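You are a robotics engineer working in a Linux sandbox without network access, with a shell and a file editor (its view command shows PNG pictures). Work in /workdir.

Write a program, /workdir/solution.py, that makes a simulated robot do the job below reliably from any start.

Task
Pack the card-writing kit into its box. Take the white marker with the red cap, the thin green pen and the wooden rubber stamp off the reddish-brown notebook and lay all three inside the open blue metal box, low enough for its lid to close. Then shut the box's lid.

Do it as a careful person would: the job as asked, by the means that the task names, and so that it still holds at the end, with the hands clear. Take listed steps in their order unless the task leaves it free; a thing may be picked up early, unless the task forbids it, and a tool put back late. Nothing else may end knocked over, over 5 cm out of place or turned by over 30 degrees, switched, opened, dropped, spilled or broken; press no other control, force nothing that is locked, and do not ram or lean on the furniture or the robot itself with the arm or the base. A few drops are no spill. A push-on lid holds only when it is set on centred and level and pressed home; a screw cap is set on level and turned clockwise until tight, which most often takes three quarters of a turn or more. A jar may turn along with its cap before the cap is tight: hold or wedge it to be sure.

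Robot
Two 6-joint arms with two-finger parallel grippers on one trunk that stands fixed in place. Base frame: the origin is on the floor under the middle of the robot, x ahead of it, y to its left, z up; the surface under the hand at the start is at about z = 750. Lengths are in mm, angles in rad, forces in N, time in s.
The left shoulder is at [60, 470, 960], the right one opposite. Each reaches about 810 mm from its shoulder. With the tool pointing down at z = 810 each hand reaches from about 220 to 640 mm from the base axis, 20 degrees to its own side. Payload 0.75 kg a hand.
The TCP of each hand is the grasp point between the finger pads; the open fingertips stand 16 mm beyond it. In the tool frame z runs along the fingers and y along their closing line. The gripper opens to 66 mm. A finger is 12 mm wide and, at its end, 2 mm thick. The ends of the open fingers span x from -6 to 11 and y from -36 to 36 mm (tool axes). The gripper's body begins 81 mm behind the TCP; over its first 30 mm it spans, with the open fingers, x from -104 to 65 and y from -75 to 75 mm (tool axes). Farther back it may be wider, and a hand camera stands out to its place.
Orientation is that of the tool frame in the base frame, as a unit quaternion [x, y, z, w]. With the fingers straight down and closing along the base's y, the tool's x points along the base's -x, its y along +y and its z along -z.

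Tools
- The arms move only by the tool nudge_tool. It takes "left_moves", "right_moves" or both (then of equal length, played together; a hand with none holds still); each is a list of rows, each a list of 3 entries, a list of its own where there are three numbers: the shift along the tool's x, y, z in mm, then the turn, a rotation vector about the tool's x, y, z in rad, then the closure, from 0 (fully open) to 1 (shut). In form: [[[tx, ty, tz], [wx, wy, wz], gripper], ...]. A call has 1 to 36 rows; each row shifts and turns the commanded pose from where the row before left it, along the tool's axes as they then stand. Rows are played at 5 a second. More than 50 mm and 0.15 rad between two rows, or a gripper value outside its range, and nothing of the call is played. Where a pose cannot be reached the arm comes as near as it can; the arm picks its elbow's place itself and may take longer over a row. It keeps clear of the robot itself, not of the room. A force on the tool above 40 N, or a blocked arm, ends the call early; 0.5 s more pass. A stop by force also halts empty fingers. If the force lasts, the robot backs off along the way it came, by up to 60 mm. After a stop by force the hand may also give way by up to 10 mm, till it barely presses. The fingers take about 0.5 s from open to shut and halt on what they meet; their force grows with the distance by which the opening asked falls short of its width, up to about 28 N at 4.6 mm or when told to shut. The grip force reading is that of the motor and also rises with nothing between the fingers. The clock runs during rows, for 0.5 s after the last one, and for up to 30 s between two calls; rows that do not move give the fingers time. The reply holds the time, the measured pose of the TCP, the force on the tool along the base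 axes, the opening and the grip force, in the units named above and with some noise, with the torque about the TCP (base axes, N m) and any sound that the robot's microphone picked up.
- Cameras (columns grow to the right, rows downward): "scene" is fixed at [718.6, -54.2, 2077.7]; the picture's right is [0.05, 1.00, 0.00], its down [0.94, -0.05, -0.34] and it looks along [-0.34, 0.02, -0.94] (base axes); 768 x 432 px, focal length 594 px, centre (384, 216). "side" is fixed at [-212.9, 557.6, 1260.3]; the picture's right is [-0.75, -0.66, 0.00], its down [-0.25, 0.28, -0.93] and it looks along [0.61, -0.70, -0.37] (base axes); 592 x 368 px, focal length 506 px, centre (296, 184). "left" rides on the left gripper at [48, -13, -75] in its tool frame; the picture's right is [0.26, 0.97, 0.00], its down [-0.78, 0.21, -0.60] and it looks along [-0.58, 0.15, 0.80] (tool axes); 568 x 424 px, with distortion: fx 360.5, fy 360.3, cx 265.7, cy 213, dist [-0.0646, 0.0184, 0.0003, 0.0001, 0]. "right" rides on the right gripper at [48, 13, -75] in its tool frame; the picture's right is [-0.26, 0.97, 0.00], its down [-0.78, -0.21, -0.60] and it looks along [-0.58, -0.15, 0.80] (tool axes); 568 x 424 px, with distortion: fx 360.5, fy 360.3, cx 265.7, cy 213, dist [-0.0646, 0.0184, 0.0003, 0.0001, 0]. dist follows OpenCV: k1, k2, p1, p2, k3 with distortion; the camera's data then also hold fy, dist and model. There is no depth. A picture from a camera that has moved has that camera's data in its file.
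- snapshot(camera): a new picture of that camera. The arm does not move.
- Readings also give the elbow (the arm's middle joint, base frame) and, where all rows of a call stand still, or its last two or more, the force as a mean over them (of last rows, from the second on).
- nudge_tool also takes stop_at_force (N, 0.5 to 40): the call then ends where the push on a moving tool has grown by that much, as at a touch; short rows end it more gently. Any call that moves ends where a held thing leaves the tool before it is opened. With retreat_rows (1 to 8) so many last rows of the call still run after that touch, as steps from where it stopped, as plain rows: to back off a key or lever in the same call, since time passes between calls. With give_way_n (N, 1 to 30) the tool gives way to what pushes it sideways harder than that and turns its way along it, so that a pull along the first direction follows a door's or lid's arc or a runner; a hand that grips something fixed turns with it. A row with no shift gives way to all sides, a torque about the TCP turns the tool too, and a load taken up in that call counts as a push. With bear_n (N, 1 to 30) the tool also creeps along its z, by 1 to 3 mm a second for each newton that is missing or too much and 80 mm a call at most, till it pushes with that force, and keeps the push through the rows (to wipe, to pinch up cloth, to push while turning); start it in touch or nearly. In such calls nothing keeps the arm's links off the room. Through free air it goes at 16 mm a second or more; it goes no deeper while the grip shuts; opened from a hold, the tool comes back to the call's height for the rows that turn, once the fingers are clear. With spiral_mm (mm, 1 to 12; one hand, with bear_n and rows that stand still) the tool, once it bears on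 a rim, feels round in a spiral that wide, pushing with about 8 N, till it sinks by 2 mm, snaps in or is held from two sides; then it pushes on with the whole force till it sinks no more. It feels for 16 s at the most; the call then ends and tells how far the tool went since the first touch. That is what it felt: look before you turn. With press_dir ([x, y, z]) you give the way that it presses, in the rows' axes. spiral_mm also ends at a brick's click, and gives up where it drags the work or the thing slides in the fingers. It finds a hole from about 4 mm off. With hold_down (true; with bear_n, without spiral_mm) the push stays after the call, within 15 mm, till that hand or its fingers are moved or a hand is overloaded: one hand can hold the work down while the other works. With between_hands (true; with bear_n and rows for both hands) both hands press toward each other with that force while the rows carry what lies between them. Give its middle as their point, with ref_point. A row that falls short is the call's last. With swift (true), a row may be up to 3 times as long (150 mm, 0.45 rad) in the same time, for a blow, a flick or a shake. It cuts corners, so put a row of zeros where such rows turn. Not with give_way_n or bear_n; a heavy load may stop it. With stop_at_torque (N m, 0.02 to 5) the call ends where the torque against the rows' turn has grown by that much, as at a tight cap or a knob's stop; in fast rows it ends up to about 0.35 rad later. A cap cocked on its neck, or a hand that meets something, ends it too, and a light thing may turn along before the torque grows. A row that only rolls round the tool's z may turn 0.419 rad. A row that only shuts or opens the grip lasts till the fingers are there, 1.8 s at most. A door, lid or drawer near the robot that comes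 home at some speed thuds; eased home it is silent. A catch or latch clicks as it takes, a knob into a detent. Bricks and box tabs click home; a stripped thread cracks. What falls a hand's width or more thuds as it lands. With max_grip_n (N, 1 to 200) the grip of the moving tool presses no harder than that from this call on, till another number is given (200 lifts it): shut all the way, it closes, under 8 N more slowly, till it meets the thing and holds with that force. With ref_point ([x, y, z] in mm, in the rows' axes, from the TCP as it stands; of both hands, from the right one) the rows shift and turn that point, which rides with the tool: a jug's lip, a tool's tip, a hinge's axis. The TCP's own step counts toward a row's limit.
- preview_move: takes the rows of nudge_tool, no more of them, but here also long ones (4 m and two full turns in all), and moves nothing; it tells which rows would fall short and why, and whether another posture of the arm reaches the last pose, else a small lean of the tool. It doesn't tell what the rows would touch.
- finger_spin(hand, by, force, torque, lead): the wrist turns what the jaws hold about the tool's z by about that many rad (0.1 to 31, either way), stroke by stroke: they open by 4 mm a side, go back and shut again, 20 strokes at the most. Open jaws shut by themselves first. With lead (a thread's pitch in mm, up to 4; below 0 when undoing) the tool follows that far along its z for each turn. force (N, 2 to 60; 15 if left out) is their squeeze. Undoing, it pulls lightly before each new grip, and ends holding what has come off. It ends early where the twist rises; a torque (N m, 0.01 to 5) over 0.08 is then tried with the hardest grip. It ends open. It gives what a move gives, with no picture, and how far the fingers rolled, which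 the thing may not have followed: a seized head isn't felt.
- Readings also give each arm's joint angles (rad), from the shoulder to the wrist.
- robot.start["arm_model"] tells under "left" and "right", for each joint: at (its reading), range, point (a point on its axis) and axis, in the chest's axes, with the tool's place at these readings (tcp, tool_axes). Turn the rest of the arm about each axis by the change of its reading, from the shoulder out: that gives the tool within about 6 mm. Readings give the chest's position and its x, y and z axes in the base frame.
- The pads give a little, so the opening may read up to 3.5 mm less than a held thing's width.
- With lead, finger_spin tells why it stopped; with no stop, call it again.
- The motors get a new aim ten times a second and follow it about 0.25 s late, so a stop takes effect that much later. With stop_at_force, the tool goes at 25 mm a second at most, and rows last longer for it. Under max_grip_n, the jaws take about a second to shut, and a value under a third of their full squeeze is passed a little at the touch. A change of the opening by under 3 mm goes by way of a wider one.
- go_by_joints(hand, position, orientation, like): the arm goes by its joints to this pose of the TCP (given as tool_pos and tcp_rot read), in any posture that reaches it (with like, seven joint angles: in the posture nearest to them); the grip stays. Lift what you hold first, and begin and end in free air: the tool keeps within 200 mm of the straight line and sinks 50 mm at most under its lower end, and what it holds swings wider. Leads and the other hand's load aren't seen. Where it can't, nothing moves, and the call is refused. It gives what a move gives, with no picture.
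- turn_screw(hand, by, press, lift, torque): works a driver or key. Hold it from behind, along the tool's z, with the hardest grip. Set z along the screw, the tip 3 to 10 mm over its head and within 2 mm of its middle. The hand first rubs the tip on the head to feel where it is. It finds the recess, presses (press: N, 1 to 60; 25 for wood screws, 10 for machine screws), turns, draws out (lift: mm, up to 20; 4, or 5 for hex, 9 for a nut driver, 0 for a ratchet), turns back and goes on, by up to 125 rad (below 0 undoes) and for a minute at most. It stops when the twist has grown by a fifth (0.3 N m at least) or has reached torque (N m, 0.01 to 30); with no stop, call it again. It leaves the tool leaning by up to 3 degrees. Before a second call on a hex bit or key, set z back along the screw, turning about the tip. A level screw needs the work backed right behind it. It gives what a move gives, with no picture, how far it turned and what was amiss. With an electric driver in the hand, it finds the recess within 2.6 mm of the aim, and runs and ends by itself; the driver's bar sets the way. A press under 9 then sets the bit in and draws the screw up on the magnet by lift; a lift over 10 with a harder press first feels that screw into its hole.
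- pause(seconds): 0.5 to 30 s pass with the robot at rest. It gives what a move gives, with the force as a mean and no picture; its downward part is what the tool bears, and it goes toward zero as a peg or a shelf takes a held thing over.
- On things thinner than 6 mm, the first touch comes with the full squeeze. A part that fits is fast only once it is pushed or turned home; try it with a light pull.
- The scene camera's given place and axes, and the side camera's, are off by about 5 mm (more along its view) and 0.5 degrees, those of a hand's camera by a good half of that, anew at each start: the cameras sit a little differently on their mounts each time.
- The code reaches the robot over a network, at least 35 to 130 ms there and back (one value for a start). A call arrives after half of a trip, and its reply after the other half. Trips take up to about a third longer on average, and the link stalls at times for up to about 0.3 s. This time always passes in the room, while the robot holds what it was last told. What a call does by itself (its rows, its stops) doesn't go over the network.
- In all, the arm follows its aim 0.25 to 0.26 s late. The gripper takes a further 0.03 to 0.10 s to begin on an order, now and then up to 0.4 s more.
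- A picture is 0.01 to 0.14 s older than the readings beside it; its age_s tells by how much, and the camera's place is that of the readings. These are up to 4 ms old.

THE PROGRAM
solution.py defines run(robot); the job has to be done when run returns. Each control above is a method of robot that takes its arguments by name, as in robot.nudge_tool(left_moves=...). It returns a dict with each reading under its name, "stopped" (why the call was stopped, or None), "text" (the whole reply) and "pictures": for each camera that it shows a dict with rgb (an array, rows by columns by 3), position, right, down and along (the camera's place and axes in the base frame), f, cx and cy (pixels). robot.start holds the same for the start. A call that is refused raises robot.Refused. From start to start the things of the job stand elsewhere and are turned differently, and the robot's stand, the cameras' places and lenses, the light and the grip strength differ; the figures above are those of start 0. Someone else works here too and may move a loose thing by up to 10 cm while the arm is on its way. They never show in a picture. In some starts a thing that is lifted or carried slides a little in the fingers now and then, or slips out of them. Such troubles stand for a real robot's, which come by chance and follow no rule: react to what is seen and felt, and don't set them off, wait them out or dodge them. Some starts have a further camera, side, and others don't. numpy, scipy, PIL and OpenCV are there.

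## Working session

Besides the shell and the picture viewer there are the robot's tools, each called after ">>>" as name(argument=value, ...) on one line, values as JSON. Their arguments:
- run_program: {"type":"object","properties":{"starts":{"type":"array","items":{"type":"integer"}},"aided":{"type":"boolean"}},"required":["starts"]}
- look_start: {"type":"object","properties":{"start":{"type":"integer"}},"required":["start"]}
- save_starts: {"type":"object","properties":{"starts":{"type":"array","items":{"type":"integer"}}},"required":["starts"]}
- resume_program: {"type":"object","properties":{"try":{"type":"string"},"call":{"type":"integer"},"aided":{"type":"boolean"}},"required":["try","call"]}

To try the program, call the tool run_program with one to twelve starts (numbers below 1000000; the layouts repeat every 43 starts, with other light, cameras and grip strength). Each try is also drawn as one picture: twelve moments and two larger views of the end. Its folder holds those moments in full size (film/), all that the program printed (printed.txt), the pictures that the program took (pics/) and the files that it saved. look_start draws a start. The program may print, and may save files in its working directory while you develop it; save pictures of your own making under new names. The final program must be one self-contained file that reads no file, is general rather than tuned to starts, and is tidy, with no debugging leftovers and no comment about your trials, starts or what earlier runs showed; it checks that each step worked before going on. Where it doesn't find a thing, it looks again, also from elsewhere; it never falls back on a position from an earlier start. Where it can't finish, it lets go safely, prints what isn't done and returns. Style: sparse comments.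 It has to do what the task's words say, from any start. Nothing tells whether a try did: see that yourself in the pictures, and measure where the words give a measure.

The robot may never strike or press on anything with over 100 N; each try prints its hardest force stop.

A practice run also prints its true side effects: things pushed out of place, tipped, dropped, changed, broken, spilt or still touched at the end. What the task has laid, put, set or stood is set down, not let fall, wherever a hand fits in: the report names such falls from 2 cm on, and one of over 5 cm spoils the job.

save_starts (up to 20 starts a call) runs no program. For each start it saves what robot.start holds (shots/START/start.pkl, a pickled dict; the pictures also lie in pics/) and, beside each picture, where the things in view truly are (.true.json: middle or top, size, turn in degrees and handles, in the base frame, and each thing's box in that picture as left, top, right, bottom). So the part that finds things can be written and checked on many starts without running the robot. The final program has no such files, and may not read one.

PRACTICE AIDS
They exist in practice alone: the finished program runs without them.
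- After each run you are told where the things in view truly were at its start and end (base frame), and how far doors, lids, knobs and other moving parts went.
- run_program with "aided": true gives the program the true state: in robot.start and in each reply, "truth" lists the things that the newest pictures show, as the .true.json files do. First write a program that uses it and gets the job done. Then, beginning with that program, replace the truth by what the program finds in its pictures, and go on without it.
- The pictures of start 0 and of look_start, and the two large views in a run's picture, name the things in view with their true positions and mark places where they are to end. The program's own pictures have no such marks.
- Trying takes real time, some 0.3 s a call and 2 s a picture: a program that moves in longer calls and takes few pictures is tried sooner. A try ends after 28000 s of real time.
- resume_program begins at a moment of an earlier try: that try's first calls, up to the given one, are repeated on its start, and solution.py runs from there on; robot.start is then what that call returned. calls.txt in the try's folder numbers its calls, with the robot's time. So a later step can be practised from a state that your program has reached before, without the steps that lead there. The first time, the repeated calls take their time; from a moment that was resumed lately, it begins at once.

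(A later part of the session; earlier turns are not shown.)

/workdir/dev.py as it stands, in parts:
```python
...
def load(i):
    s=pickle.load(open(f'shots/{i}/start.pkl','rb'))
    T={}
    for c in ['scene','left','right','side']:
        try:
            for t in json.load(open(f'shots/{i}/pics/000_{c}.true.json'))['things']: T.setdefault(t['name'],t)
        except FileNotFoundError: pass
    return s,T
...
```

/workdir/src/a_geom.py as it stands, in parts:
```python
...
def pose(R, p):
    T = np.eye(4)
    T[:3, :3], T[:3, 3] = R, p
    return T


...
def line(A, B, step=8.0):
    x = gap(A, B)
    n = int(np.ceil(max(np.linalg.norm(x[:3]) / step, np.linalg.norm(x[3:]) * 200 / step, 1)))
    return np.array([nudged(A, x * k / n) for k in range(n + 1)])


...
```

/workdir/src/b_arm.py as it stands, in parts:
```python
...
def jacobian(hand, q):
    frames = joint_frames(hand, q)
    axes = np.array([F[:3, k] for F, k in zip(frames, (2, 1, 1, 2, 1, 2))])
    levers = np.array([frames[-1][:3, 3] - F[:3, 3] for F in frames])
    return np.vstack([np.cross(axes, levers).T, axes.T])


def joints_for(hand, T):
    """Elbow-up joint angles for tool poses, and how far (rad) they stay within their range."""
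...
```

```bash
cd /workdir; grep -v '^free' runs/007_start34/out.txt | cut -c1-330; cat > t9.py <<'E'
import pickle
exec(open('src/a_geom.py').read()+open('src/b_arm.py').read())
np.set_printoptions(precision=2,suppress=True,linewidth=200)
L=pickle.load(open('runs/007_start34/log.pkl','rb'))
rd=lambda r,h:pose(Rotation.from_quat(r[h+'_tcp_rot']).as_matrix(),r[h+'_tool_pos'])
for h,A,B,r,tag in L:
    if tag!='free':continue
    qa,qb,qm=[joints_for(h,T)[0] for T in(A,B,rd(r,h))];qp=joints_for(h,line(A,B,25)[-2])[0]
    tau=jacobian(h,qm).T@np.r_[np.array(r[h+'_force'])/1000,r[h+'_torque']]
    print(h[0],np.degrees(qb-qp),'lag',np.degrees(qb-qm),'tau',tau)
E
python3 t9.py
```

```text
 right [ 200. -330. 1080.] [0.7 3.1 0.7] [6.7, 8.7, 4.1] 2.6 None []
 left [ 200.  330. 1080.] [-0.1 -1.8  1. ] [6.9, -7.5, 4.6] 24.5 None []
 right [ 200. -330. 1080.] [ 2.1  3.  -1.2] [6.6, 8.0, 4.4] 44.0 None []
 left [ 325.  185. 1000.] [-0.9  3.   3.5] [-9.6, 11.0, -3.8] 46.3 None []
 left [325. 185. 860.] [ 2.7 -1.8  8.6] [2.5, -2.3, 6.3] 48.1 None []
 left [325. 185. 800.] [ 2.8 -1.7  8. ] [2.0, -2.4, 7.0] 49.7 None []
step left [325. 185. 796.] [ 3.  -1.5  7.7] [2.8, -2.9, 6.2] 50.4 None []
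step left [325. 185. 793.] [ 2.7 -2.2  7.7] [3.1, -2.6, 6.2] 51.2 None []
step left [325. 185. 790.] [ 2.4 -1.8  6.3] [0.1, -1.7, 5.3] 51.9 None []
step left [325. 185. 787.] [ 2.1 -2.   6.8] [-1.5, 2.3, 5.5] 52.7 None []
step left [325. 185. 784.] [ 3.  -2.4  7.8] [3.1, -2.4, 5.4] 53.5 None []
step left [325. 185. 781.] [ 2.8 -2.5  8.1] [2.6, -2.7, 5.7] 54.2 None []
step left [325. 185. 778.] [ 2.5 -2.2  7.4] [0.1, 0.2, 6.3] 55.0 None []
step left [325. 185. 775.] [ 2.4 -1.9  6.9] [-1.3, 0.5, 6.7] 55.7 None []
step left [325. 185. 772.] [ 2.6 -2.3  8.2] [0.6, 2.1, 10.0] 56.5 None []
step left [325. 185. 769.] [ 2.7 -2.5 11.1] [-2.3, 5.2, 16.6] 57.2 None []
step left [325. 185. 766.] [ 2.9 -2.7 14.1] [-5.1, 7.5, 24.5] 58.0 None []
step left [325. 185. 763.] [ 3.1 -3.  17.2] [-7.8, 10.4, 30.1] 58.7 None []
step left [325. 185. 760.] [ 3.3 -3.3 20.2] [-6.4, 9.5, 36.9] 59.5 None []
step left [325. 185. 757.] [ 3.1 -4.7 23.4] [-3.1, 4.6, 2.9] 60.5 stopped in row 1 (left hand): the force on the tool passed its limit at 44 N (the readings are from after the stop); the commanded pose is now the measured one ['stops so far: 1, the hardest at 44 N', 'stopped in row 1 (left hand): the force on the tool passed its
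 left [325. 185. 850.] [-1.1  1.4 11.6] [-1.4, 0.3, -10.0] 61.9 None ['stops so far: 1, the hardest at 44 N']
 left [325. 185. 810.] [ 4.7 -4.6 29.7] [1.5, -2.9, 6.0] 63.2 None ['stops so far: 1, the hardest at 44 N']
touch left [325. 185. 750.] [ 6.9 -6.5 30.5] [2.9, -3.1, 9.6] 66.2 None ['stops so far: 1, the hardest at 44 N']
still left [331.9 178.5 780.5] [0. 0. 0.] [1.4, -2.6, 10.8] 66.9 None ['stops so far: 1, the hardest at 44 N']
up left [325. 185. 900.] [ -4.1   5.6 -18.6] [-1.6, 0.7, -9.8] 68.5 None ['stops so far: 1, the hardest at 44 N']
down left [325. 185. 850.] [-0.7  0.7  1.4] [2.6, -2.0, 6.1] 69.4 None ['stops so far: 1, the hardest at 44 N']
 left [ 325.  185. 1000.] [ -2.3   0.6 -21.5] [0.8, 1.2, -8.9] 71.2 None ['stops so far: 1, the hardest at 44 N']
 left [ 390.    35.4 1055.4] [-3.6  1.7 -9.9] [-13.4, 13.0, -4.9] 73.1 None ['stops so far: 1, the hardest at 44 N']
 right [ 270.   -35.4 1055.4] [-0.5 -2.9 -1.7] [-6.5, -11.7, -2.3] 76.3 None ['stops so far: 1, the hardest at 44 N']
meet45 120 left [ 390.    0. 1020.] [-1.7  3.5 -9.7] [-12.1, 13.5, -2.1] 77.4 None ['stops so far: 1, the hardest at 44 N']
meet right [ 270.    0. 1020.] [ 0.4 -3.  -2.5] [-6.9, -11.9, -1.1] 78.7 None ['stops so far: 1, the hardest at 44 N']
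   model gap 49.97402159170326
meet45 90 left [ 375.    0. 1020.] [  1.6  -0.3 -24.3] [15.6, -13.9, 1.6] 79.4 None ['stops so far: 1, the hardest at 44 N']
meet right [ 285.    0. 1020.] [-2.1 -0.4 -2.2] [-9.0, -10.5, -2.5] 80.2 None ['stops so far: 1, the hardest at 44 N']
   model gap 35.32976816898969
meet45 70 left [ 365.    0. 1020.] [  2.2   0.1 -25.6] [15.6, -14.5, 1.5] 80.9 None ['stops so far: 1, the hardest at 44 N']
meet right [ 295.    0. 1020.] [-1.8 -0.5 -2.4] [-9.6, -10.8, -3.1] 81.7 None ['stops so far: 1, the hardest at 44 N']
   model gap 19.916602266834282
meet45 55 left [ 357.5    0.  1020. ] [  2.   -0.1 -25.1] [15.4, -15.1, 1.0] 82.5 None ['stops so far: 1, the hardest at 44 N']
meet right [ 302.5    0.  1020. ] [-2.5 -0.8 -1.5] [-9.6, -10.8, -3.5] 83.2 None ['stops so far: 1, the hardest at 44 N']
   model gap 8.918527467749868
meet45 45 left [ 352.5    0.  1020. ] [  1.2  -0.6 -24.5] [14.4, -13.5, 1.3] 84.0 None ['stops so far: 1, the hardest at 44 N']
meet right [ 307.5    0.  1020. ] [-2.7 -0.4 -2.3] [-10.5, -11.3, -2.5] 84.7 None ['stops so far: 1, the hardest at 44 N']
   model gap 3.1752605908822105
meet45 35 left [ 347.5    0.  1020. ] [  1.4  -0.9 -23.5] [14.0, -15.1, 0.9] 85.5 None ['stops so far: 1, the hardest at 44 N']
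meet right [ 312.5    0.  1020. ] [-2.5 -0.2 -2.5] [-10.5, -11.1, -2.1] 86.2 None ['stops so far: 1, the hardest at 44 N']
   model gap -0.9251865683186651
meet35 70 left [ 365.    0. 1020.] [-0.6  1.6 -9. ] [-13.0, 15.3, -6.0] 87.2 None ['stops so far: 1, the hardest at 44 N']
meet right [ 295.    0. 1020.] [ 1.  -1.6 -2.1] [-8.3, -13.7, -2.9] 88.1 None ['stops so far: 1, the hardest at 44 N']
   model gap 9.24090031409623
meet35 55 left [ 357.5    0.  1020. ] [  1.   -0.5 -14.5] [10.1, -10.1, 4.6] 88.9 None ['stops so far: 1, the hardest at 44 N']
meet right [ 302.5    0.  1020. ] [-1.9 -0.4 -2.5] [-10.2, -12.9, -4.6] 89.6 None ['stops so far: 1, the hardest at 44 N']
   model gap -5.631435355774393
l [ 1.1   2.38  0.07  0.85 -0.49  1.26] lag [ 0.33  0.54  0.59  0.2  -0.09  0.41] tau [-0.32 -2.6  -2.06 -0.15 -0.   -0.02]
l [ 1.87 -3.    3.35 -2.1  -3.43  8.9 ] lag [ 0.01 -1.02  0.59  0.15 -0.54  0.31] tau [-0.72  0.13 -4.5  -0.04 -2.77  0.03]
l [ -0.29   8.65 -15.09  -0.31   9.37  -5.23] lag [-0.11  0.54 -0.46 -0.09  0.15 -0.48] tau [ 1.6   3.22  6.24  0.09  5.07 -0.03]
l [ 0.   -4.28  7.01 -1.28 -3.3  -1.03] lag [-0.03 -1.27  0.64  0.05 -0.46 -0.56] tau [-0.73 -0.58 -5.46  0.01 -3.48  0.02]
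l [ 0.6   0.24 -1.15 -0.37  0.2   7.21] lag [ 0.16  0.08 -1.08 -0.03  0.43  0.41] tau [ 0.25  2.58  4.17 -0.03  1.98 -0.04]
l [ 0.99 -0.88  3.61 -1.39 -4.93 -4.86] lag [ 0.15 -1.14  0.1  -0.17 -0.18 -0.22] tau [-0.17 -0.12 -5.18  0.1  -3.56  0.06]
l [ 0.94 -2.99  2.07  0.89  1.43 -4.05] lag [-0.05 -0.81 -0.04  0.45  0.59 -0.38] tau [-0.68 -0.39 -5.13 -0.17 -3.62  0.02]
l [-0.3   4.29 -5.17 -2.24  2.76  5.61] lag [-0.35  0.88 -0.85 -0.04  0.43  0.36] tau [-0.75  1.63  5.63  0.3   3.26 -0.01]
l [-2.49 -1.73  2.15  3.61  1.9  -8.2 ] lag [-0.25 -0.66  0.18  0.25  0.66 -0.28] tau [-0.83  0.08 -4.29  0.36 -3.25 -0.  ]
l [ 1.28  3.18 -3.28 -5.15 -0.13  7.62] lag [ 0.02  1.14 -1.32 -0.38  0.39  0.43] tau [-0.45  1.19  5.26  0.29  3.52  0.01]
r [ 0.63  4.63 -5.52 -0.63  0.82 -3.08] lag [ 0.39  1.14 -1.03 -0.43  0.54 -0.03] tau [-0.7   1.27  4.74  0.12  2.81  0.04]
r [-3.7  -3.87  4.04  2.18 -0.08  1.44] lag [-0.54 -0.99  0.45  0.16 -0.19 -0.14] tau [ 0.19 -0.03 -4.14  0.22 -2.55 -0.06]
r [-0.71  1.6  -2.11 -0.4   1.46 -6.1 ] lag [ 0.07  1.07 -0.81 -0.41  0.36 -0.09] tau [0.35 0.58 4.21 0.06 2.12 0.02]
r [ 0.9   4.3  -6.76 -0.83  1.67 -0.03] lag [ 0.29  0.53 -0.07 -0.45 -0.16  0.13] tau [-0.31  1.34  4.87 -0.12  3.08 -0.01]
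r [ 2.24 -3.89  5.19 -2.82 -2.   -3.17] lag [ 0.38 -1.44  0.74 -0.45 -0.41  0.02] tau [-0.03 -0.23 -4.44 -0.46 -2.6   0.05]
r [-4.26  3.95 -3.44  4.03  3.98 -3.26] lag [ 0.13  0.98 -0.61 -0.13  0.38  0.24] tau [ 0.79  0.76  4.45 -0.32  2.46 -0.01]
r [ 4.71 -5.53  4.21 -3.5  -3.07  5.95] lag [ 0.97 -0.63  0.2  -0.82 -0.24  1.14] tau [-0.16 -0.26 -4.16  0.06 -2.26 -0.01]
r [-1.51  6.16 -6.43 -0.64  4.32  3.38] lag [ 0.01  0.87 -0.42 -0.65  0.29  0.67] tau [ 0.3   0.78  4.11  0.33  2.24 -0.02]
r [ 5.08 -2.45  2.63 -4.05 -2.13 12.42] lag [ 0.22 -0.87  0.55 -0.55 -0.44  0.48] tau [ 0.03 -0.16 -4.16 -0.31 -2.31  0.03]
r [-1.94  3.12 -4.08  1.67  0.34 -2.83] lag [ 0.07  0.99 -0.87 -0.1   0.21  0.2 ] tau [0.26 1.35 4.61 0.16 2.36 0.02]
```

```bash
cd /workdir; ls; echo; cat src/a_geom.py; echo ------; cat src/b_arm.py
```

```text
D.pkl
G.npy
dev.py
exphead.py
mont.py
pics
runs
shots
solution.py
src
start0
study.py
t1.py
t2.py
t3.py
t4.py
t5.py
t6.py
t7.py
t8.py
t9.py
tab.py
tab2.py
v

"""Pack the stamp, the marker and the pen into the cash box, then ease its lid shut.

Things are found by fitting their shapes to the pictures. Each is carried by one hand where
that hand reaches both ends of the way, and is otherwise passed from hand to hand.
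Lengths are in mm; poses are 4x4 matrices in the base frame.
"""
import itertools

import cv2
import numpy as np
from scipy.spatial import ConvexHull
from scipy.spatial.transform import Rotation

HANDS = ("left", "right")
OTHER = {"left": "right", "right": "left"}
SIDE = {"left": 1.0, "right": -1.0}
UP = np.array([0.0, 0.0, 1.0])
TABLE_Z = 750.0
rad = np.radians


class Trouble(Exception):
    """A step did not work out; look again and try anew."""


# ---------------------------------------------------------------- poses

def shift(x=0.0, y=0.0, z=0.0):
    x, y, z = np.broadcast_arrays(x, y, z)
    T = np.tile(np.eye(4), x.shape + (1, 1))
    T[..., 0, 3], T[..., 1, 3], T[..., 2, 3] = x, y, z
    return T


def turn(axis, angle):
    i, j = {"x": (1, 2), "y": (2, 0), "z": (0, 1)}[axis]
    T = np.tile(np.eye(4), np.shape(angle) + (1, 1))
    T[..., i, i] = T[..., j, j] = np.cos(angle)
    T[..., j, i] = np.sin(angle)
    T[..., i, j] = -np.sin(angle)
    return T


def pose(R, p):
    T = np.eye(4)
    T[:3, :3], T[:3, 3] = R, p
    return T


def inverse(T):
    out = np.zeros_like(T)
    out[..., :3, :3] = np.swapaxes(T[..., :3, :3], -1, -2)
    out[..., :3, 3:] = -out[..., :3, :3] @ T[..., :3, 3:]
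    out[..., 3, 3] = 1
    return out


def carry(T, points):
    return np.asarray(points) @ np.swapaxes(T[..., :3, :3], -1, -2) + T[..., None, :3, 3]


def nudged(T, x):
    """T shifted by x[:3] and turned about its own origin by x[3:], in the outer axes."""
    return pose(cv2.Rodrigues(np.array(x[3:6], float))[0] @ T[:3, :3], T[:3, 3] + x[:3])


def gap(A, B):
    """The x for which nudged(A, x) is B."""
    w = Rotation.from_matrix(B[:3, :3] @ A[:3, :3].T).as_rotvec()
    return np.r_[B[:3, 3] - A[:3, 3], w]


def line(A, B, step=8.0):
    x = gap(A, B)
    n = int(np.ceil(max(np.linalg.norm(x[:3]) / step, np.linalg.norm(x[3:]) * 200 / step, 1)))
    return np.array([nudged(A, x * k / n) for k in range(n + 1)])


def grid(*ranges):
    return np.array(list(itertools.product(*ranges)), float).T


def ramp(x, zero, one):
    return np.clip((x - zero) / (one - zero), 0, 1)


def norm(v):
    return np.linalg.norm(v, axis=-1)

------

# ---------------------------------------------------------------- the arms' geometry

UPPER_ARM, FOREARM, HAND_LENGTH, ELBOW_OFFSET = 305.9, 300.0, 200.0, 0.196
JOINT_LOW = np.array([-1.9, -1.2, 0.36, -2.0, 0.35, -2.9])
JOINT_HIGH = np.array([1.9, 1.17, 2.7, 2.0, 2.12, 2.9])
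FULL_OPEN, TIP = 66.0, 16.0
FINGER_BALLS = 24


def shoulder(hand):
    return np.array([60.0, 470.0 * SIDE[hand], 960.0])


def joint_frames(hand, q):
    base = shift(*shoulder(hand)) @ turn("z", q[..., 0])
    upper = base @ turn("y", q[..., 1] + ELBOW_OFFSET)
    fore = upper @ shift(z=UPPER_ARM) @ turn("y", q[..., 2] - ELBOW_OFFSET)
    roll = fore @ shift(z=FOREARM) @ turn("z", q[..., 3])
    bend = roll @ turn("y", q[..., 4])
    return base, upper, fore, roll, bend, bend @ turn("z", q[..., 5]) @ shift(z=HAND_LENGTH)


def tool_pose(hand, q):
    return joint_frames(hand, q)[-1]


def jacobian(hand, q):
    frames = joint_frames(hand, q)
    axes = np.array([F[:3, k] for F, k in zip(frames, (2, 1, 1, 2, 1, 2))])
    levers = np.array([frames[-1][:3, 3] - F[:3, 3] for F in frames])
    return np.vstack([np.cross(axes, levers).T, axes.T])


def joints_for(hand, T):
    """Elbow-up joint angles for tool poses, and how far (rad) they stay within their range."""
    d = T[..., :3, 3] - HAND_LENGTH * T[..., :3, 2] - shoulder(hand)
    far = norm(d)
    lean = np.arccos(d[..., 2] / far)
    heading = np.arctan2(d[..., 1], d[..., 0])
    excess = UPPER_ARM ** 2 - FOREARM ** 2
    upper = lean - np.arccos(np.clip((far ** 2 + excess) / (2 * UPPER_ARM * far), -1, 1))
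    fore = lean + np.arccos(np.clip((far ** 2 - excess) / (2 * FOREARM * far), -1, 1))
    M = turn("y", -fore) @ turn("z", -heading) @ T
    q = np.stack([heading, upper - ELBOW_OFFSET, fore - upper + ELBOW_OFFSET,
                  np.arctan2(M[..., 1, 2], M[..., 0, 2]), np.arccos(np.clip(M[..., 2, 2], -1, 1)),
                  np.arctan2(M[..., 2, 1], -M[..., 2, 0])], -1)
    return q, np.minimum(q - JOINT_LOW, JOINT_HIGH - q).min(-1)


def hand_balls(hand, opening):
    """Rows of x, y, z, radius that cover the hand in its own frame, fingers first."""
    finger = [(14, -1, 7, 1.2, 2), (3, -4, 9, 3, 3.5), (-10, -7, 11.5, 5, 5.5),
              (-25, -11, 14, 7.5, 8), (-45, -16, 17, 11, 12), (-65, -12, 13, 11, 12)]
    balls = [(x, s * (opening / 2 + y), z, r)
             for z, x0, x1, y, r in finger for x in (x0, x1) for s in (1, -1)]
    balls += [(x, y, -86, 17) for x in (-13, 14) for y in (-63, -38, -13, 13, 38, 63)]
    balls += [(55, -13 * SIDE[hand], -81, 15), (38, -13 * SIDE[hand], -86, 10)]
    balls += [(x, y, z, 21) for x, z in ((-92, -115), (-70, -124)) for y in (-10, 10)]
    balls += [(-45, 0, -122, 17), (-5, 0, -115, 31), (0, 0, -150, 36), (0, 0, -178, 35),
              (0, 0, -203, 35)]
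    return np.array(balls, float)


def placed(T, balls):
    centres = carry(T, balls[:, :3])
    return np.concatenate([centres, np.broadcast_to(balls[:, 3:], centres.shape[:-1] + (1,))], -1)


def arm_balls(hand, q, opening, load=None):
    _, upper, fore, _, _, tool = joint_frames(hand, q)
    parts = [placed(tool, hand_balls(hand, opening)),
             placed(fore, np.array([(0, 0, z, 37 if z > 170 else 30) for z in range(0, 280, 30)], float)),
             placed(upper, np.array([(0, 0, z, 40) for z in (120, 180, 240)], float))]
    if load is not None:
        parts.append(placed(tool, load))
    return np.concatenate(parts, -2)


def ball_gap(A, B):
    """The least distance between two sets of balls."""
    a, b = A[..., :3], B[..., :3]
    square = (a * a).sum(-1)[..., :, None] + (b * b).sum(-1)[..., None, :] - 2 * a @ np.swapaxes(b, -1, -2)
    return (np.sqrt(np.maximum(square, 0)) - A[..., :, None, 3] - B[..., None, :, 3]).min((-1, -2))


def block(T, low, high):
    low, high = np.array(low, float), np.array(high, float)
    return inverse(T @ shift(*(low + high) / 2)), (high - low) / 2


def block_gap(balls, blocks):
    """The least distance between balls (..., n, 4) and any of the blocks."""
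    least = np.full(balls.shape[:-2], 1e3)
    flat = balls.reshape(-1, 4).astype(np.float32).T.copy()
    for T, half in blocks:
        T = T.astype(np.float32)
        d = np.abs(T[:3, :3] @ flat[:3] + T[:3, 3:]) - half.astype(np.float32)[:, None]
        d = np.sqrt((np.maximum(d, 0) ** 2).sum(0)) + np.minimum(d.max(0), 0) - flat[3]
        least = np.minimum(least, d.reshape(balls.shape[:-1]).min(-1))
    return least
```

```bash
cd /workdir; cat dev.py; echo ------; cat study.py; echo ------; cat mont.py; echo -----; cat exphead.py; echo ----; cat t8.py
```

```text
import json,pickle,cv2,numpy as np
from scipy.spatial.transform import Rotation as Rot
from mont import mont
def load(i):
    s=pickle.load(open(f'shots/{i}/start.pkl','rb'))
    T={}
    for c in ['scene','left','right','side']:
        try:
            for t in json.load(open(f'shots/{i}/pics/000_{c}.true.json'))['things']: T.setdefault(t['name'],t)
        except FileNotFoundError: pass
    return s,T
def camR(c):
    R=np.array([c['right'],c['down'],c['along']],float).T
    u,_,v=np.linalg.svd(R); return u@v
def proj(c,P):
    Q=(np.asarray(P,float)-c['position'])@camR(c)
    x=Q[...,0]/Q[...,2];y=Q[...,1]/Q[...,2]
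    if 'dist' in c:
        k=c['dist'];r2=x*x+y*y;d=1+k[0]*r2+k[1]*r2*r2
        x,y=x*d+2*k[2]*x*y+k[3]*(r2+2*x*x),y*d+k[2]*(r2+2*y*y)+2*k[3]*x*y
    return np.stack([c['f']*x+c['cx'],c.get('fy',c['f'])*y+c['cy']],-1)
def ray(c,uv):
    uv=np.asarray(uv,float).reshape(-1,1,2)
    K=np.array([[c['f'],0,c['cx']],[0,c.get('fy',c['f']),c['cy']],[0,0,1]])
    xy=cv2.undistortPoints(uv,K,np.array(c.get('dist',np.zeros(5)),float)).reshape(-1,2)
    return np.c_[xy,np.ones(len(xy))]@camR(c).T
def onz(c,uv,z):
    d=ray(c,uv); return c['position']+d*((z-c['position'][2])/d[:,2:])
def rz(a): return Rot.from_euler('z',a,degrees=True).as_matrix()
def rx(a): return Rot.from_euler('x',a,degrees=True).as_matrix()
def boxedges(lo,hi):
    E=[]
    for a in range(3):
        b,c=(a+1)%3,(a+2)%3
        for u in(lo,hi):
            for v in(lo,hi):
                p=np.zeros(3);p[b]=u[b];p[c]=v[c];q=p.copy();p[a]=lo[a];q[a]=hi[a];E.append([p,q])
    return np.array(E)
def draw(im,c,E,col,s=1):
    for e in E:
        P=np.linspace(e[0],e[1],20); P=P[((P-c['position'])@np.array(c['along']))>5]
        if len(P)<2: continue
        uv=(proj(c,P)+0.0)*s-0.5
        uv=uv[(np.abs(uv)<5000).all(1)]
        cv2.polylines(im,[(uv*16).astype(np.int32)],False,col,1,cv2.LINE_AA,4)
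def big(c,s): return cv2.resize(c['rgb'][...,::-1].copy(),None,fx=s,fy=s,interpolation=cv2.INTER_CUBIC)
def crop(im,c,P,s,r):
    u,v=(proj(c,P)*s).astype(int); im=cv2.copyMakeBorder(im,r,r,r,r,cv2.BORDER_CONSTANT)
    u=np.clip(u,0,im.shape[1]-2*r);v=np.clip(v,0,im.shape[0]-2*r)
    return im[v:v+2*r,u:u+2*r]
------
from dev import *
from scipy.spatial import ConvexHull
from scipy.ndimage import map_coordinates
def ramp(x,a,b): return np.clip((x-a)/(b-a),0,1)
def classes(rgb,white=None):
    g=cv2.GaussianBlur(rgb.astype(np.float32),(0,0),0.6)
    f=np.log(g+8);a=f[...,0]-f[...,1];b=f[...,2]-f[...,1];v=g.max(2)
    m=(np.abs(a-.03)<.2)&(np.abs(b)<.16)&(v>110)&(v<245)
    a=a-np.median(a[m]);b=b-np.median(b[m]);lev=np.percentile(v[m|(v>=245)],70)
    s=np.hypot(a,b);h=np.degrees(np.arctan2(b,a))
    band=lambda lo,hi,w:ramp(h,lo-w,lo+w)*ramp(h,hi+w,hi-w)
    C={}
    C['blue']=band(80,155,8)*ramp(s,.1,.25)
    C['book']=band(-30,-5,4)*ramp(s,.12,.28)
    C['dark']=ramp(s,.3,.18)*ramp(v/lev,.45,.33)
    return C
class Convex:
    def __init__(s,V):
        s.V=np.array(V,float);H=ConvexHull(s.V);s.eq=H.equations
        E=[]
        for i,t in enumerate(H.simplices):
            for k in range(3):
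                j=H.neighbors[i,k]
                if j>i and s.eq[i,:3]@s.eq[j,:3]<0.99999: E.append([t[(k+1)%3],t[(k+2)%3],i,j])
        s.E=np.array(E)
    def contour(s,eye,step):
        f=s.eq[:,:3]@eye+s.eq[:,3]>0
        E=s.E[f[s.E[:,2]]!=f[s.E[:,3]]]
        out=[]
        for i,j,_,_ in E:
            L=np.linalg.norm(s.V[i]-s.V[j]);n=int(round(L/step))
            for t in (np.arange(n)+.5)/max(n,1): out.append([i,j,t])
        return np.array(out).reshape(-1,3)
    def hit(s,eye,D):
        num=-(s.eq[:,:3]@eye+s.eq[:,3]);den=D@s.eq[:,:3].T
        t=num/np.where(np.abs(den)<1e-9,1e-9,den)
        a=np.where(den<0,t,-1e9).max(1);b=np.where(den>=0,t,1e9).min(1)
        return np.where((a<b)&(b>0),a,np.inf)
def rrect(a,b,r,z,cy=0):
    P=[]
    for k,(sx,sy) in enumerate([(1,1),(-1,1),(-1,-1),(1,-1)]):
        for t in np.radians([0,45,90])+k*np.pi/2:
            P.append([sx*(a-r)+r*np.cos(t),cy+sy*(b-r)+r*np.sin(t),z])
    return P
G0=np.array([123,83,120,80,53,8, 123,83,-86,0,20,27,6,8.])
def boxverts(G):
    a,b,a0,b0,h,r,la,lb,lc,l0,l1,l2,bev,lr=G
    body=np.array(rrect(a,b,r,h)+rrect(a0,b0,r,0))
    lid=np.array(rrect(la,lb,lr,l0,lc)+rrect(la,lb,lr,l1,lc)+rrect(la-bev,lb-bev,lr,l2,lc))@rx(-105).T+[0,86,54]
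    return [body,lid]
def measure(c,C,key,uv,nrm,rng,blockers=True):
    t=np.arange(-rng-5,rng+5.1,1.)
    Q=uv[:,None]+nrm[:,None]*t[None,:,None]-0.5
    H,W=C[key].shape
    ins=(Q[...,0]>0)&(Q[...,0]<W-1)&(Q[...,1]>0)&(Q[...,1]<H-1)
    smp=lambda M:cv2.remap(M,Q[...,0].astype(np.float32),Q[...,1].astype(np.float32),cv2.INTER_LINEAR)
    f=smp(C[key]);d=smp(C['dark']);col=smp(c['rgb'].astype(np.float32))
    n=len(t);I=np.arange(5,n-5)
    cs=np.cumsum(np.c_[np.zeros(len(f)),f],1);cd=np.cumsum(np.c_[np.zeros(len(f)),d],1)
    sc=(cs[:,I-1]-cs[:,I-5])/4-(cs[:,I+6]-cs[:,I+2])/4-(cd[:,I+6]-cd[:,I+2])/4
    sc=np.where(ins[:,I-5]&ins[:,I+5],sc,-1)+0.1*(f[:,I-1]-f[:,I+1])-0.1*np.abs(t[I])/rng
    k=I[sc.argmax(1)];ok=sc.max(1)>.65;r=np.arange(len(f))
    ci=col[r,k-4]+col[r,k-3];co=col[r,k+4]+col[r,k+3];ci/=2;co/=2
    w=np.stack([((col[r,k+j]-co)*(ci-co)).sum(1)/(((ci-co)**2).sum(1)+1e-6) for j in range(-2,3)],1)
    return t[k]-2.5+np.clip(w,-.2,1.2).sum(1),ok
def moved(c,x):
    c=dict(c);R=Rot.from_rotvec(x[3:6]).as_matrix()
    o=c.get('pivot',c['position']);c['position']=o+R@(c['position']-o)+x[:3]
    for k in('right','down','along'):c[k]=R@c[k]
    return c
def solids(T,G):
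    b=T['cash box'];R=rz(b['yaw']);o=np.array([*b['centre'][:2],750])
    out=[(v@R.T+o,'blue') for v in boxverts(G)]
    t=T['notebook'];h=np.array(t['size'])/2
    out.append((np.unique(boxedges(-h,h).reshape(-1,3),axis=0)@rz(t['yaw']).T+t['centre'],'book'))
    return out
def fitview(c,T,G,sig,rngs=(25,25,12,12,6,4,4),x=None,withG=False):
    C=classes(c['rgb']);x=np.zeros(6) if x is None else x
    S=solids(T,G);P=[Convex(v) for v,_ in S]
    for rng in rngs:
        cc=moved(c,x);eye=cc['position'];obs=[]
        for n,(p,(_,key)) in enumerate(zip(P,S)):
            k=p.contour(eye,6);i,j,t=k[:,0].astype(int),k[:,1].astype(int),k[:,2:]
            X=p.V[i]*(1-t)+p.V[j]*t;D=p.V[j]-p.V[i]
            ok=(X-eye)@cc['along']>0.5*np.linalg.norm(X-eye,axis=1)
            for m,q in enumerate(P):
                if m!=n: h=q.hit(eye,X-eye); ok&=~(h<(1e8 if S[m][1]==key else 1))
            i,j,t,X,D=i[ok],j[ok],t[ok],X[ok],D[ok]
            if not len(X):continue
            uv=proj(cc,X);tg=proj(cc,X+D*1e-3)-uv;nr=np.c_[tg[:,1],-tg[:,0]];nr/=np.linalg.norm(nr,axis=1)[:,None]
            nr*=-np.sign(((proj(cc,X+(p.V.mean(0)-X)*.01)-uv)*nr).sum(1))[:,None]
            e,ok=measure(c,C,key,uv,nr,rng)
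            obs.append((n,i[ok],j[ok],t[ok],(uv+nr*e[:,None])[ok],nr[ok]))
        def res(x,G=None):
            SS=S if G is None else solids(T,G);cc=moved(c,x)
            return np.concatenate([((proj(cc,SS[n][0][i]*(1-t)+SS[n][0][j]*t)-uv)*nr).sum(1) for n,i,j,t,uv,nr in obs]+[np.zeros(0)])
        for it in range(3):
            r=res(x);J=np.stack([(res(x+d)-r)/d.sum() for d in np.diag([.1]*3+[1e-4]*3)],1)
            sc=max(.7,rng/5);w=1/(1+(r/sc)**2)/sc**2/4
            A=J.T@(J*w[:,None])+np.diag(1/sig**2)
            x=x-np.linalg.solve(A,J.T@(w*r)+x/sig**2)
    r=res(x)
    out=dict(x=x,sd=np.sqrt(np.diag(np.linalg.inv(A))),n=len(r),rms=np.median(np.abs(r)) if len(r) else 0,obs=obs)
    if withG:
        JG=np.stack([(res(x,G+d)-r)/.1 for d in np.eye(len(G))*.1],1)
        B=JG.T@(J*w[:,None]);out['H']=JG.T@(JG*w[:,None])-B@np.linalg.solve(A,B.T);out['g']=JG.T@(w*r)
    return out
SIGF=np.array([5,5,8,.009,.009,.009]);SIGH=np.array([10,10,10,.06,.06,.06])
if __name__=='__main__':
    np.set_printoptions(precision=1,suppress=True,linewidth=200)
    G=G0.copy();X={}
    for it in range(3):
        H=np.eye(len(G))/25;g=(G-G0)/25;R=[]
        for i in range(0,50):
            s,T=load(i)
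            for k in('scene','side','right'):
                c=dict(s['pictures'][k])
                if k=='right':c['pivot']=np.array(s['right_tool_pos'])
                o=fitview(c,T,G,SIGH if k=='right' else SIGF,x=X.get((i,k)),withG=True,**({'rngs':(4,4)} if it else {'rngs':(10,6,4,4)} if k!='right' else {}))
                X[i,k]=o['x'];R.append(o['rms'])
                if o['rms']<1:H+=o['H'];g+=o['g']
        G=G-np.linalg.solve(H,g);print(G,np.sqrt(np.diag(np.linalg.inv(H))),np.percentile(R,[10,50,90,100])*10)
    np.save('G.npy',G)
    for k in('scene','side','right'):
        x=np.array([v for (i,kk),v in X.items() if kk==k])*[1,1,1,57.3,57.3,57.3];print(k,x.mean(0),x.std(0))
------
import cv2,numpy as np,sys
def mont(ims,cols):
    h=max(i.shape[0] for i in ims); w=max(i.shape[1] for i in ims)
    rows=(len(ims)+cols-1)//cols
    M=np.zeros((rows*h,cols*w,3),np.uint8)
    for k,i in enumerate(ims): M[k//cols*h:k//cols*h+i.shape[0],k%cols*w:k%cols*w+i.shape[1]]=i
    return M
if __name__=='__main__':
    for n,r in enumerate([range(0,16),range(16,32),range(32,48)]):
        ims=[]
        for i in r:
            im=cv2.imread(f'shots/{i}/pics/000_scene.png')[130:,200:620].copy()
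            cv2.putText(im,str(i),(5,20),0,0.7,(0,255,255),2); ims.append(im)
        cv2.imwrite(f'v/m{n}.png',mont(ims,4))
-----
import numpy as np, pickle, time
from scipy.spatial.transform import Rotation as Rot
LOG=[]
def pose(r,h):
    return np.array(r[h+'_tool_pos'],float), Rot.from_quat(r[h+'_tcp_rot']).as_matrix()
def down(yaw,tilt=0,taz=0):
    R=Rot.from_euler('z',yaw,degrees=True).as_matrix()@np.diag([-1.,1,-1])
    ax=np.array([np.sin(np.radians(taz)),-np.cos(np.radians(taz)),0])
    return Rot.from_rotvec(ax*np.radians(tilt)).as_matrix()@R
class X:
    def __init__(s,robot):
        s.robot=robot;s.cmd={h:pose(robot.start,h) for h in('left','right')};s.last=robot.start
    def go(s,h,p,R=None,g=0,step=30,**k):
        p0,R0=s.cmd[h]; p=np.array(p,float); R=R0 if R is None else R
        w=Rot.from_matrix(R0.T@R).as_rotvec()
        n=int(max(1,np.ceil(np.linalg.norm(p-p0)/step),np.ceil(np.linalg.norm(w)/0.12)))
        rows=[];Rc=R0
        for i in range(n):
            rows.append([list(Rc.T@(p-p0)/n),list(w/n),g]); Rc=Rc@Rot.from_rotvec(w/n).as_matrix()
        r=s.robot.nudge_tool(**{h+'_moves':rows},**k)
        s.cmd[h]=(p,R);s.last=r
        pm,Rm=pose(r,h)
        print('go',h,np.round(p,1),'t',r['time'],'err',np.round(pm-p,1),np.round(np.degrees(Rot.from_matrix(Rm@R.T).as_rotvec()),1),'F',r[h+'_force'],'w',r[h+'_grip_width'],r[h+'_gripper_force'],r['stopped'],[l for l in r['text'].split('\n') if not l.startswith(('left','right','chest','time'))])
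        return r
    def snap(s,c):
        r=s.robot.snapshot(camera=c); LOG.append((c,r['pictures'][c],{k:v for k,v in s.last.items() if k!='pictures'},r.get('truth')))
    def save(s): pickle.dump(LOG,open('log.pkl','wb'))
----
from dev import load
exec(open('src/a_geom.py').read()+open('src/b_arm.py').read())
np.set_printoptions(precision=2,suppress=True,linewidth=200)
s,T=load(0)
for h in HANDS:
    P=pose(Rotation.from_quat(s[h+'_tcp_rot']).as_matrix(),s[h+'_tool_pos']);q,m=joints_for(h,P);print(q,s[h+'_joint angles'],gap(P,tool_pose(h,q)))
DOWN=turn('y',np.pi)
import time
for st in range(43):
    s,T=load(st);b=T['cash box'];B=shift(*b['centre'][:2],750)@turn('z',rad(b['yaw']));n=np.array(T['notebook']['centre'])
    lid=B@shift(0,86,54)@turn('x',rad(-105))
    bl=[block(B,(-124,-83,0),(124,-78,54)),block(B,(-124,78,0),(124,83,54)),block(B,(-124,-83,0),(-118,83,54)),block(B,(118,-83,0),(124,83,54)),block(lid,(-124,-176,-1),(124,0,26)),
        block(np.eye(4),(-300,-620,700),(168,620,835)),block(shift(n[0],n[1],750),(165,-60,0),(500,260,330))]
    out=[]
    # pens: place, along the box +-30deg
    for h in HANDS:
        x,y,yaw,al,ro=grid((-30,0,30),(-50,-25,0,25,50),(0,180,-20,20,160,200),(0,-15,15,-30,30),(0,-15,15,-30,30))
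        O=B@shift(x,y,12)@turn('z',rad(yaw));ends=carry(inverse(B)@O,[[71,0,0],[-71,0,0]]);ok=(np.abs(ends[...,:2])<[105,65]).all((1,2))
        P=O@turn('x',rad(ro))@turn('y',rad(al))@DOWN@shift(z=-10);q,m=joints_for(h,P);ok&=m>0
        c=block_gap(arm_balls(h,q[ok],30),bl);t=np.hypot(al,ro)[ok]
        out.append('%s pen c%3d/%3d n%3d'%(h[0],c.max(initial=-9),c[t<1].max(initial=-9),(c>15).sum()))
    for h in HANDS:
        x,y,yaw=grid(range(-75,76,25),range(-36,37,18),range(0,360,30))
        O=B@shift(x,y,18)@turn('z',rad(yaw));ends=carry(inverse(B)@O,[[-30,31,0],[-30,-31,0],[46,0,0]]);ok=(np.abs(ends[...,:2])<[105,65]).all((1,2))
        P=np.concatenate([O@turn('y',rad(a))@DOWN@turn('z',f)@shift(z=-6) for f in(0,np.pi) for a in(0,15,-15)]);q,m=joints_for(h,P);ok=np.tile(ok,6)&(m>0)
        c=block_gap(arm_balls(h,q[ok],30),bl)
        out.append('%s st c%3d n%3d'%(h[0],c.max(initial=-9),(c>15).sum()))
    for nm in('rubber stamp','pen','marker pen'):
        o=np.array(T[nm]['centre']);o[2]=826 if nm[0]=='r' else 770
        sx,al,f=grid((0,) if nm[0]=='r' else(0,-22,22),(0,-15,15,-30,30),(0,180))
        P=shift(*o)@turn('z',np.pi/2)@shift(sx)@turn('y',rad(al))@DOWN@turn('z',rad(f))@shift(z=-10);q,m=joints_for('left',P)
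        c=np.where(m>0,block_gap(arm_balls('left',q,45),bl),-99)
        out.append('%s %3d/%3d/%3d'%(nm[0],c[al==0].max(),c[abs(al)<16].max(),c.max()))
    print('%2d yaw%4d'%(st,b['yaw']),' | '.join(out))
```

View /workdir/start0/pics/000_scene.png

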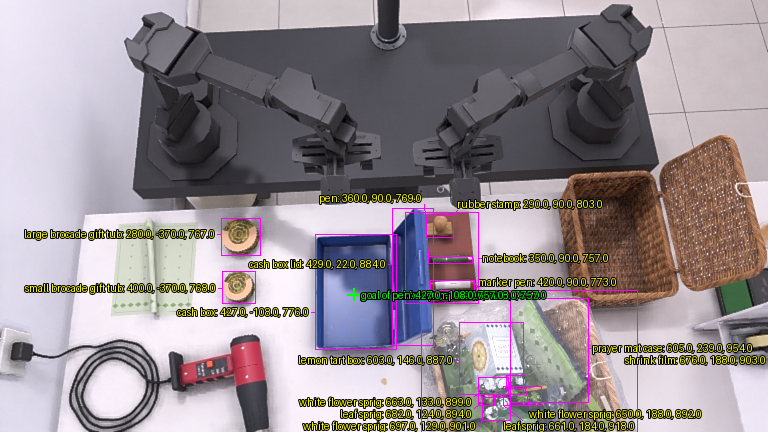

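```bash
cd /workdir; ls runs/*/pics | head -70; cat runs/007_start34/out.txt | tail -12 | cut -c1-260; python3 -c "
import numpy as np; print(np.load('G.npy').round(1))"; cat shots/3/pics/000_left.json; python3 - <<'E'
import pickle
s=pickle.load(open('/workdir/shots/3/start.pkl','rb'))
print(s.keys()); print({k:(type(v).__name__) for k,v in s['pictures']['left'].items()}); print(s['text'][:1500])
E
```

```text
runs/004_start1/pics:
000_left.json
000_left.png
000_right.json
000_right.png
000_scene.json
000_scene.png
000_side.json
000_side.png
002_left.json
002_left.png
009_left.json
009_left.png
011_left.json
011_left.png
012_scene.json
012_scene.png
013_side.json
013_side.png
016_left.json
016_left.png
017_scene.json
017_scene.png
018_side.json
018_side.png
020_left.json
020_left.png
025_left.json
025_left.png
026_scene.json
026_scene.png
027_side.json
027_side.png
029_left.json
029_left.png
030_scene.json
030_scene.png
031_side.json
031_side.png
034_left.json
034_left.png
037_left.json
037_left.png
038_scene.json
038_scene.png
039_side.json
039_side.png
041_left.json
041_left.png

runs/005_start26/pics:
000_left.json
000_left.png
000_right.json
000_right.png
000_scene.json
000_scene.png
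000_side.json
000_side.png
002_right.json
002_right.png
004_right.json
004_right.png
007_right.json
007_right.png
009_right.json
009_right.png
011_right.json
011_right.png
014_right.json
meet45 45 left [ 352.5    0.  1020. ] [  1.2  -0.6 -24.5] [14.4, -13.5, 1.3] 84.0 None ['stops so far: 1, the hardest at 44 N']
meet right [ 307.5    0.  1020. ] [-2.7 -0.4 -2.3] [-10.5, -11.3, -2.5] 84.7 None ['stops so far: 1, the hardest at 44 N']
   model gap 3.1752605908822105
meet45 35 left [ 347.5    0.  1020. ] [  1.4  -0.9 -23.5] [14.0, -15.1, 0.9] 85.5 None ['stops so far: 1, the hardest at 44 N']
meet right [ 312.5    0.  1020. ] [-2.5 -0.2 -2.5] [-10.5, -11.1, -2.1] 86.2 None ['stops so far: 1, the hardest at 44 N']
   model gap -0.9251865683186651
meet35 70 left [ 365.    0. 1020.] [-0.6  1.6 -9. ] [-13.0, 15.3, -6.0] 87.2 None ['stops so far: 1, the hardest at 44 N']
meet right [ 295.    0. 1020.] [ 1.  -1.6 -2.1] [-8.3, -13.7, -2.9] 88.1 None ['stops so far: 1, the hardest at 44 N']
   model gap 9.24090031409623
meet35 55 left [ 357.5    0.  1020. ] [  1.   -0.5 -14.5] [10.1, -10.1, 4.6] 88.9 None ['stops so far: 1, the hardest at 44 N']
meet right [ 302.5    0.  1020. ] [-1.9 -0.4 -2.5] [-10.2, -12.9, -4.6] 89.6 None ['stops so far: 1, the hardest at 44 N']
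   model gap -5.631435355774393
[123.6  82.8 117.   77.4  53.4   6.4 122.7  82.3 -87.1  -1.2  19.7  23.6
   3.8   6.9]
{"position": [308.3, 206.8, 1152.2], "right": [-0.2544, 0.9671, 0.0089], "down": [0.7812, 0.2, 0.5915], "along": [0.5702, 0.1574, -0.8063], "f": 360.5, "cx": 265.7, "cy": 213.0, "fy": 360.3, "dist": [-0.0646, 0.0184, 0.0003, 0.0001, 0], "model": "radial", "age_s": 0.029}dict_keys(['stopped', 'text', 'time', 'left_tool_pos', 'left_tcp_rot', 'left_force', 'left_torque', 'left_grip_width', 'left_gripper_force', 'left_joint angles', 'left_elbow', 'right_tool_pos', 'right_tcp_rot', 'right_force', 'right_torque', 'right_grip_width', 'right_gripper_force', 'right_joint angles', 'right_elbow', 'chest position', 'chest axes', 'pictures', 'arm_model'])
{'position': 'ndarray', 'right': 'ndarray', 'down': 'ndarray', 'along': 'ndarray', 'f': 'float', 'cx': 'float', 'cy': 'float', 'fy': 'float', 'dist': 'ndarray', 'model': 'str', 'age_s': 'float', 'rgb': 'ndarray'}
time: 0.0
left_tool_pos: [355.8, 220.3, 1076.4]
left_tcp_rot: [0.001, 1.0, 0.003, -0.004]
left_force: [-0.7, 1.0, -0.6]
left_torque: [0.03, -0.01, 0.0]
left_grip_width: 65.9
left_gripper_force: 0.1
left_joint angles: [0.702, 0.103, 0.0, 1.388, 0.0, 1.663, 0.7]
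left_elbow: [129.1, 414.9, 1253.7]
right_tool_pos: [280.4, -75.0, 1075.6]
right_tcp_rot: [0.0, 1.0, -0.005, -0.004]
right_force: [-0.2, -0.8, 0.9]
right_torque: [0.01, -0.07, -0.01]
right_grip_width: 66.1
right_gripper_force: 0.2
right_joint angles: [1.061, 0.354, 0.0, 1.033, 0.002, 1.766, 1.059]
right_elbow: [138.1, -330.6, 1222.2]
chest position: [-0.1, -0.2, 959.8]
chest axes: [[1.0, -0.0002, 0.0], [0.0002, 1.0, 0.0], [0.0, 0.0, 1.0]]
```

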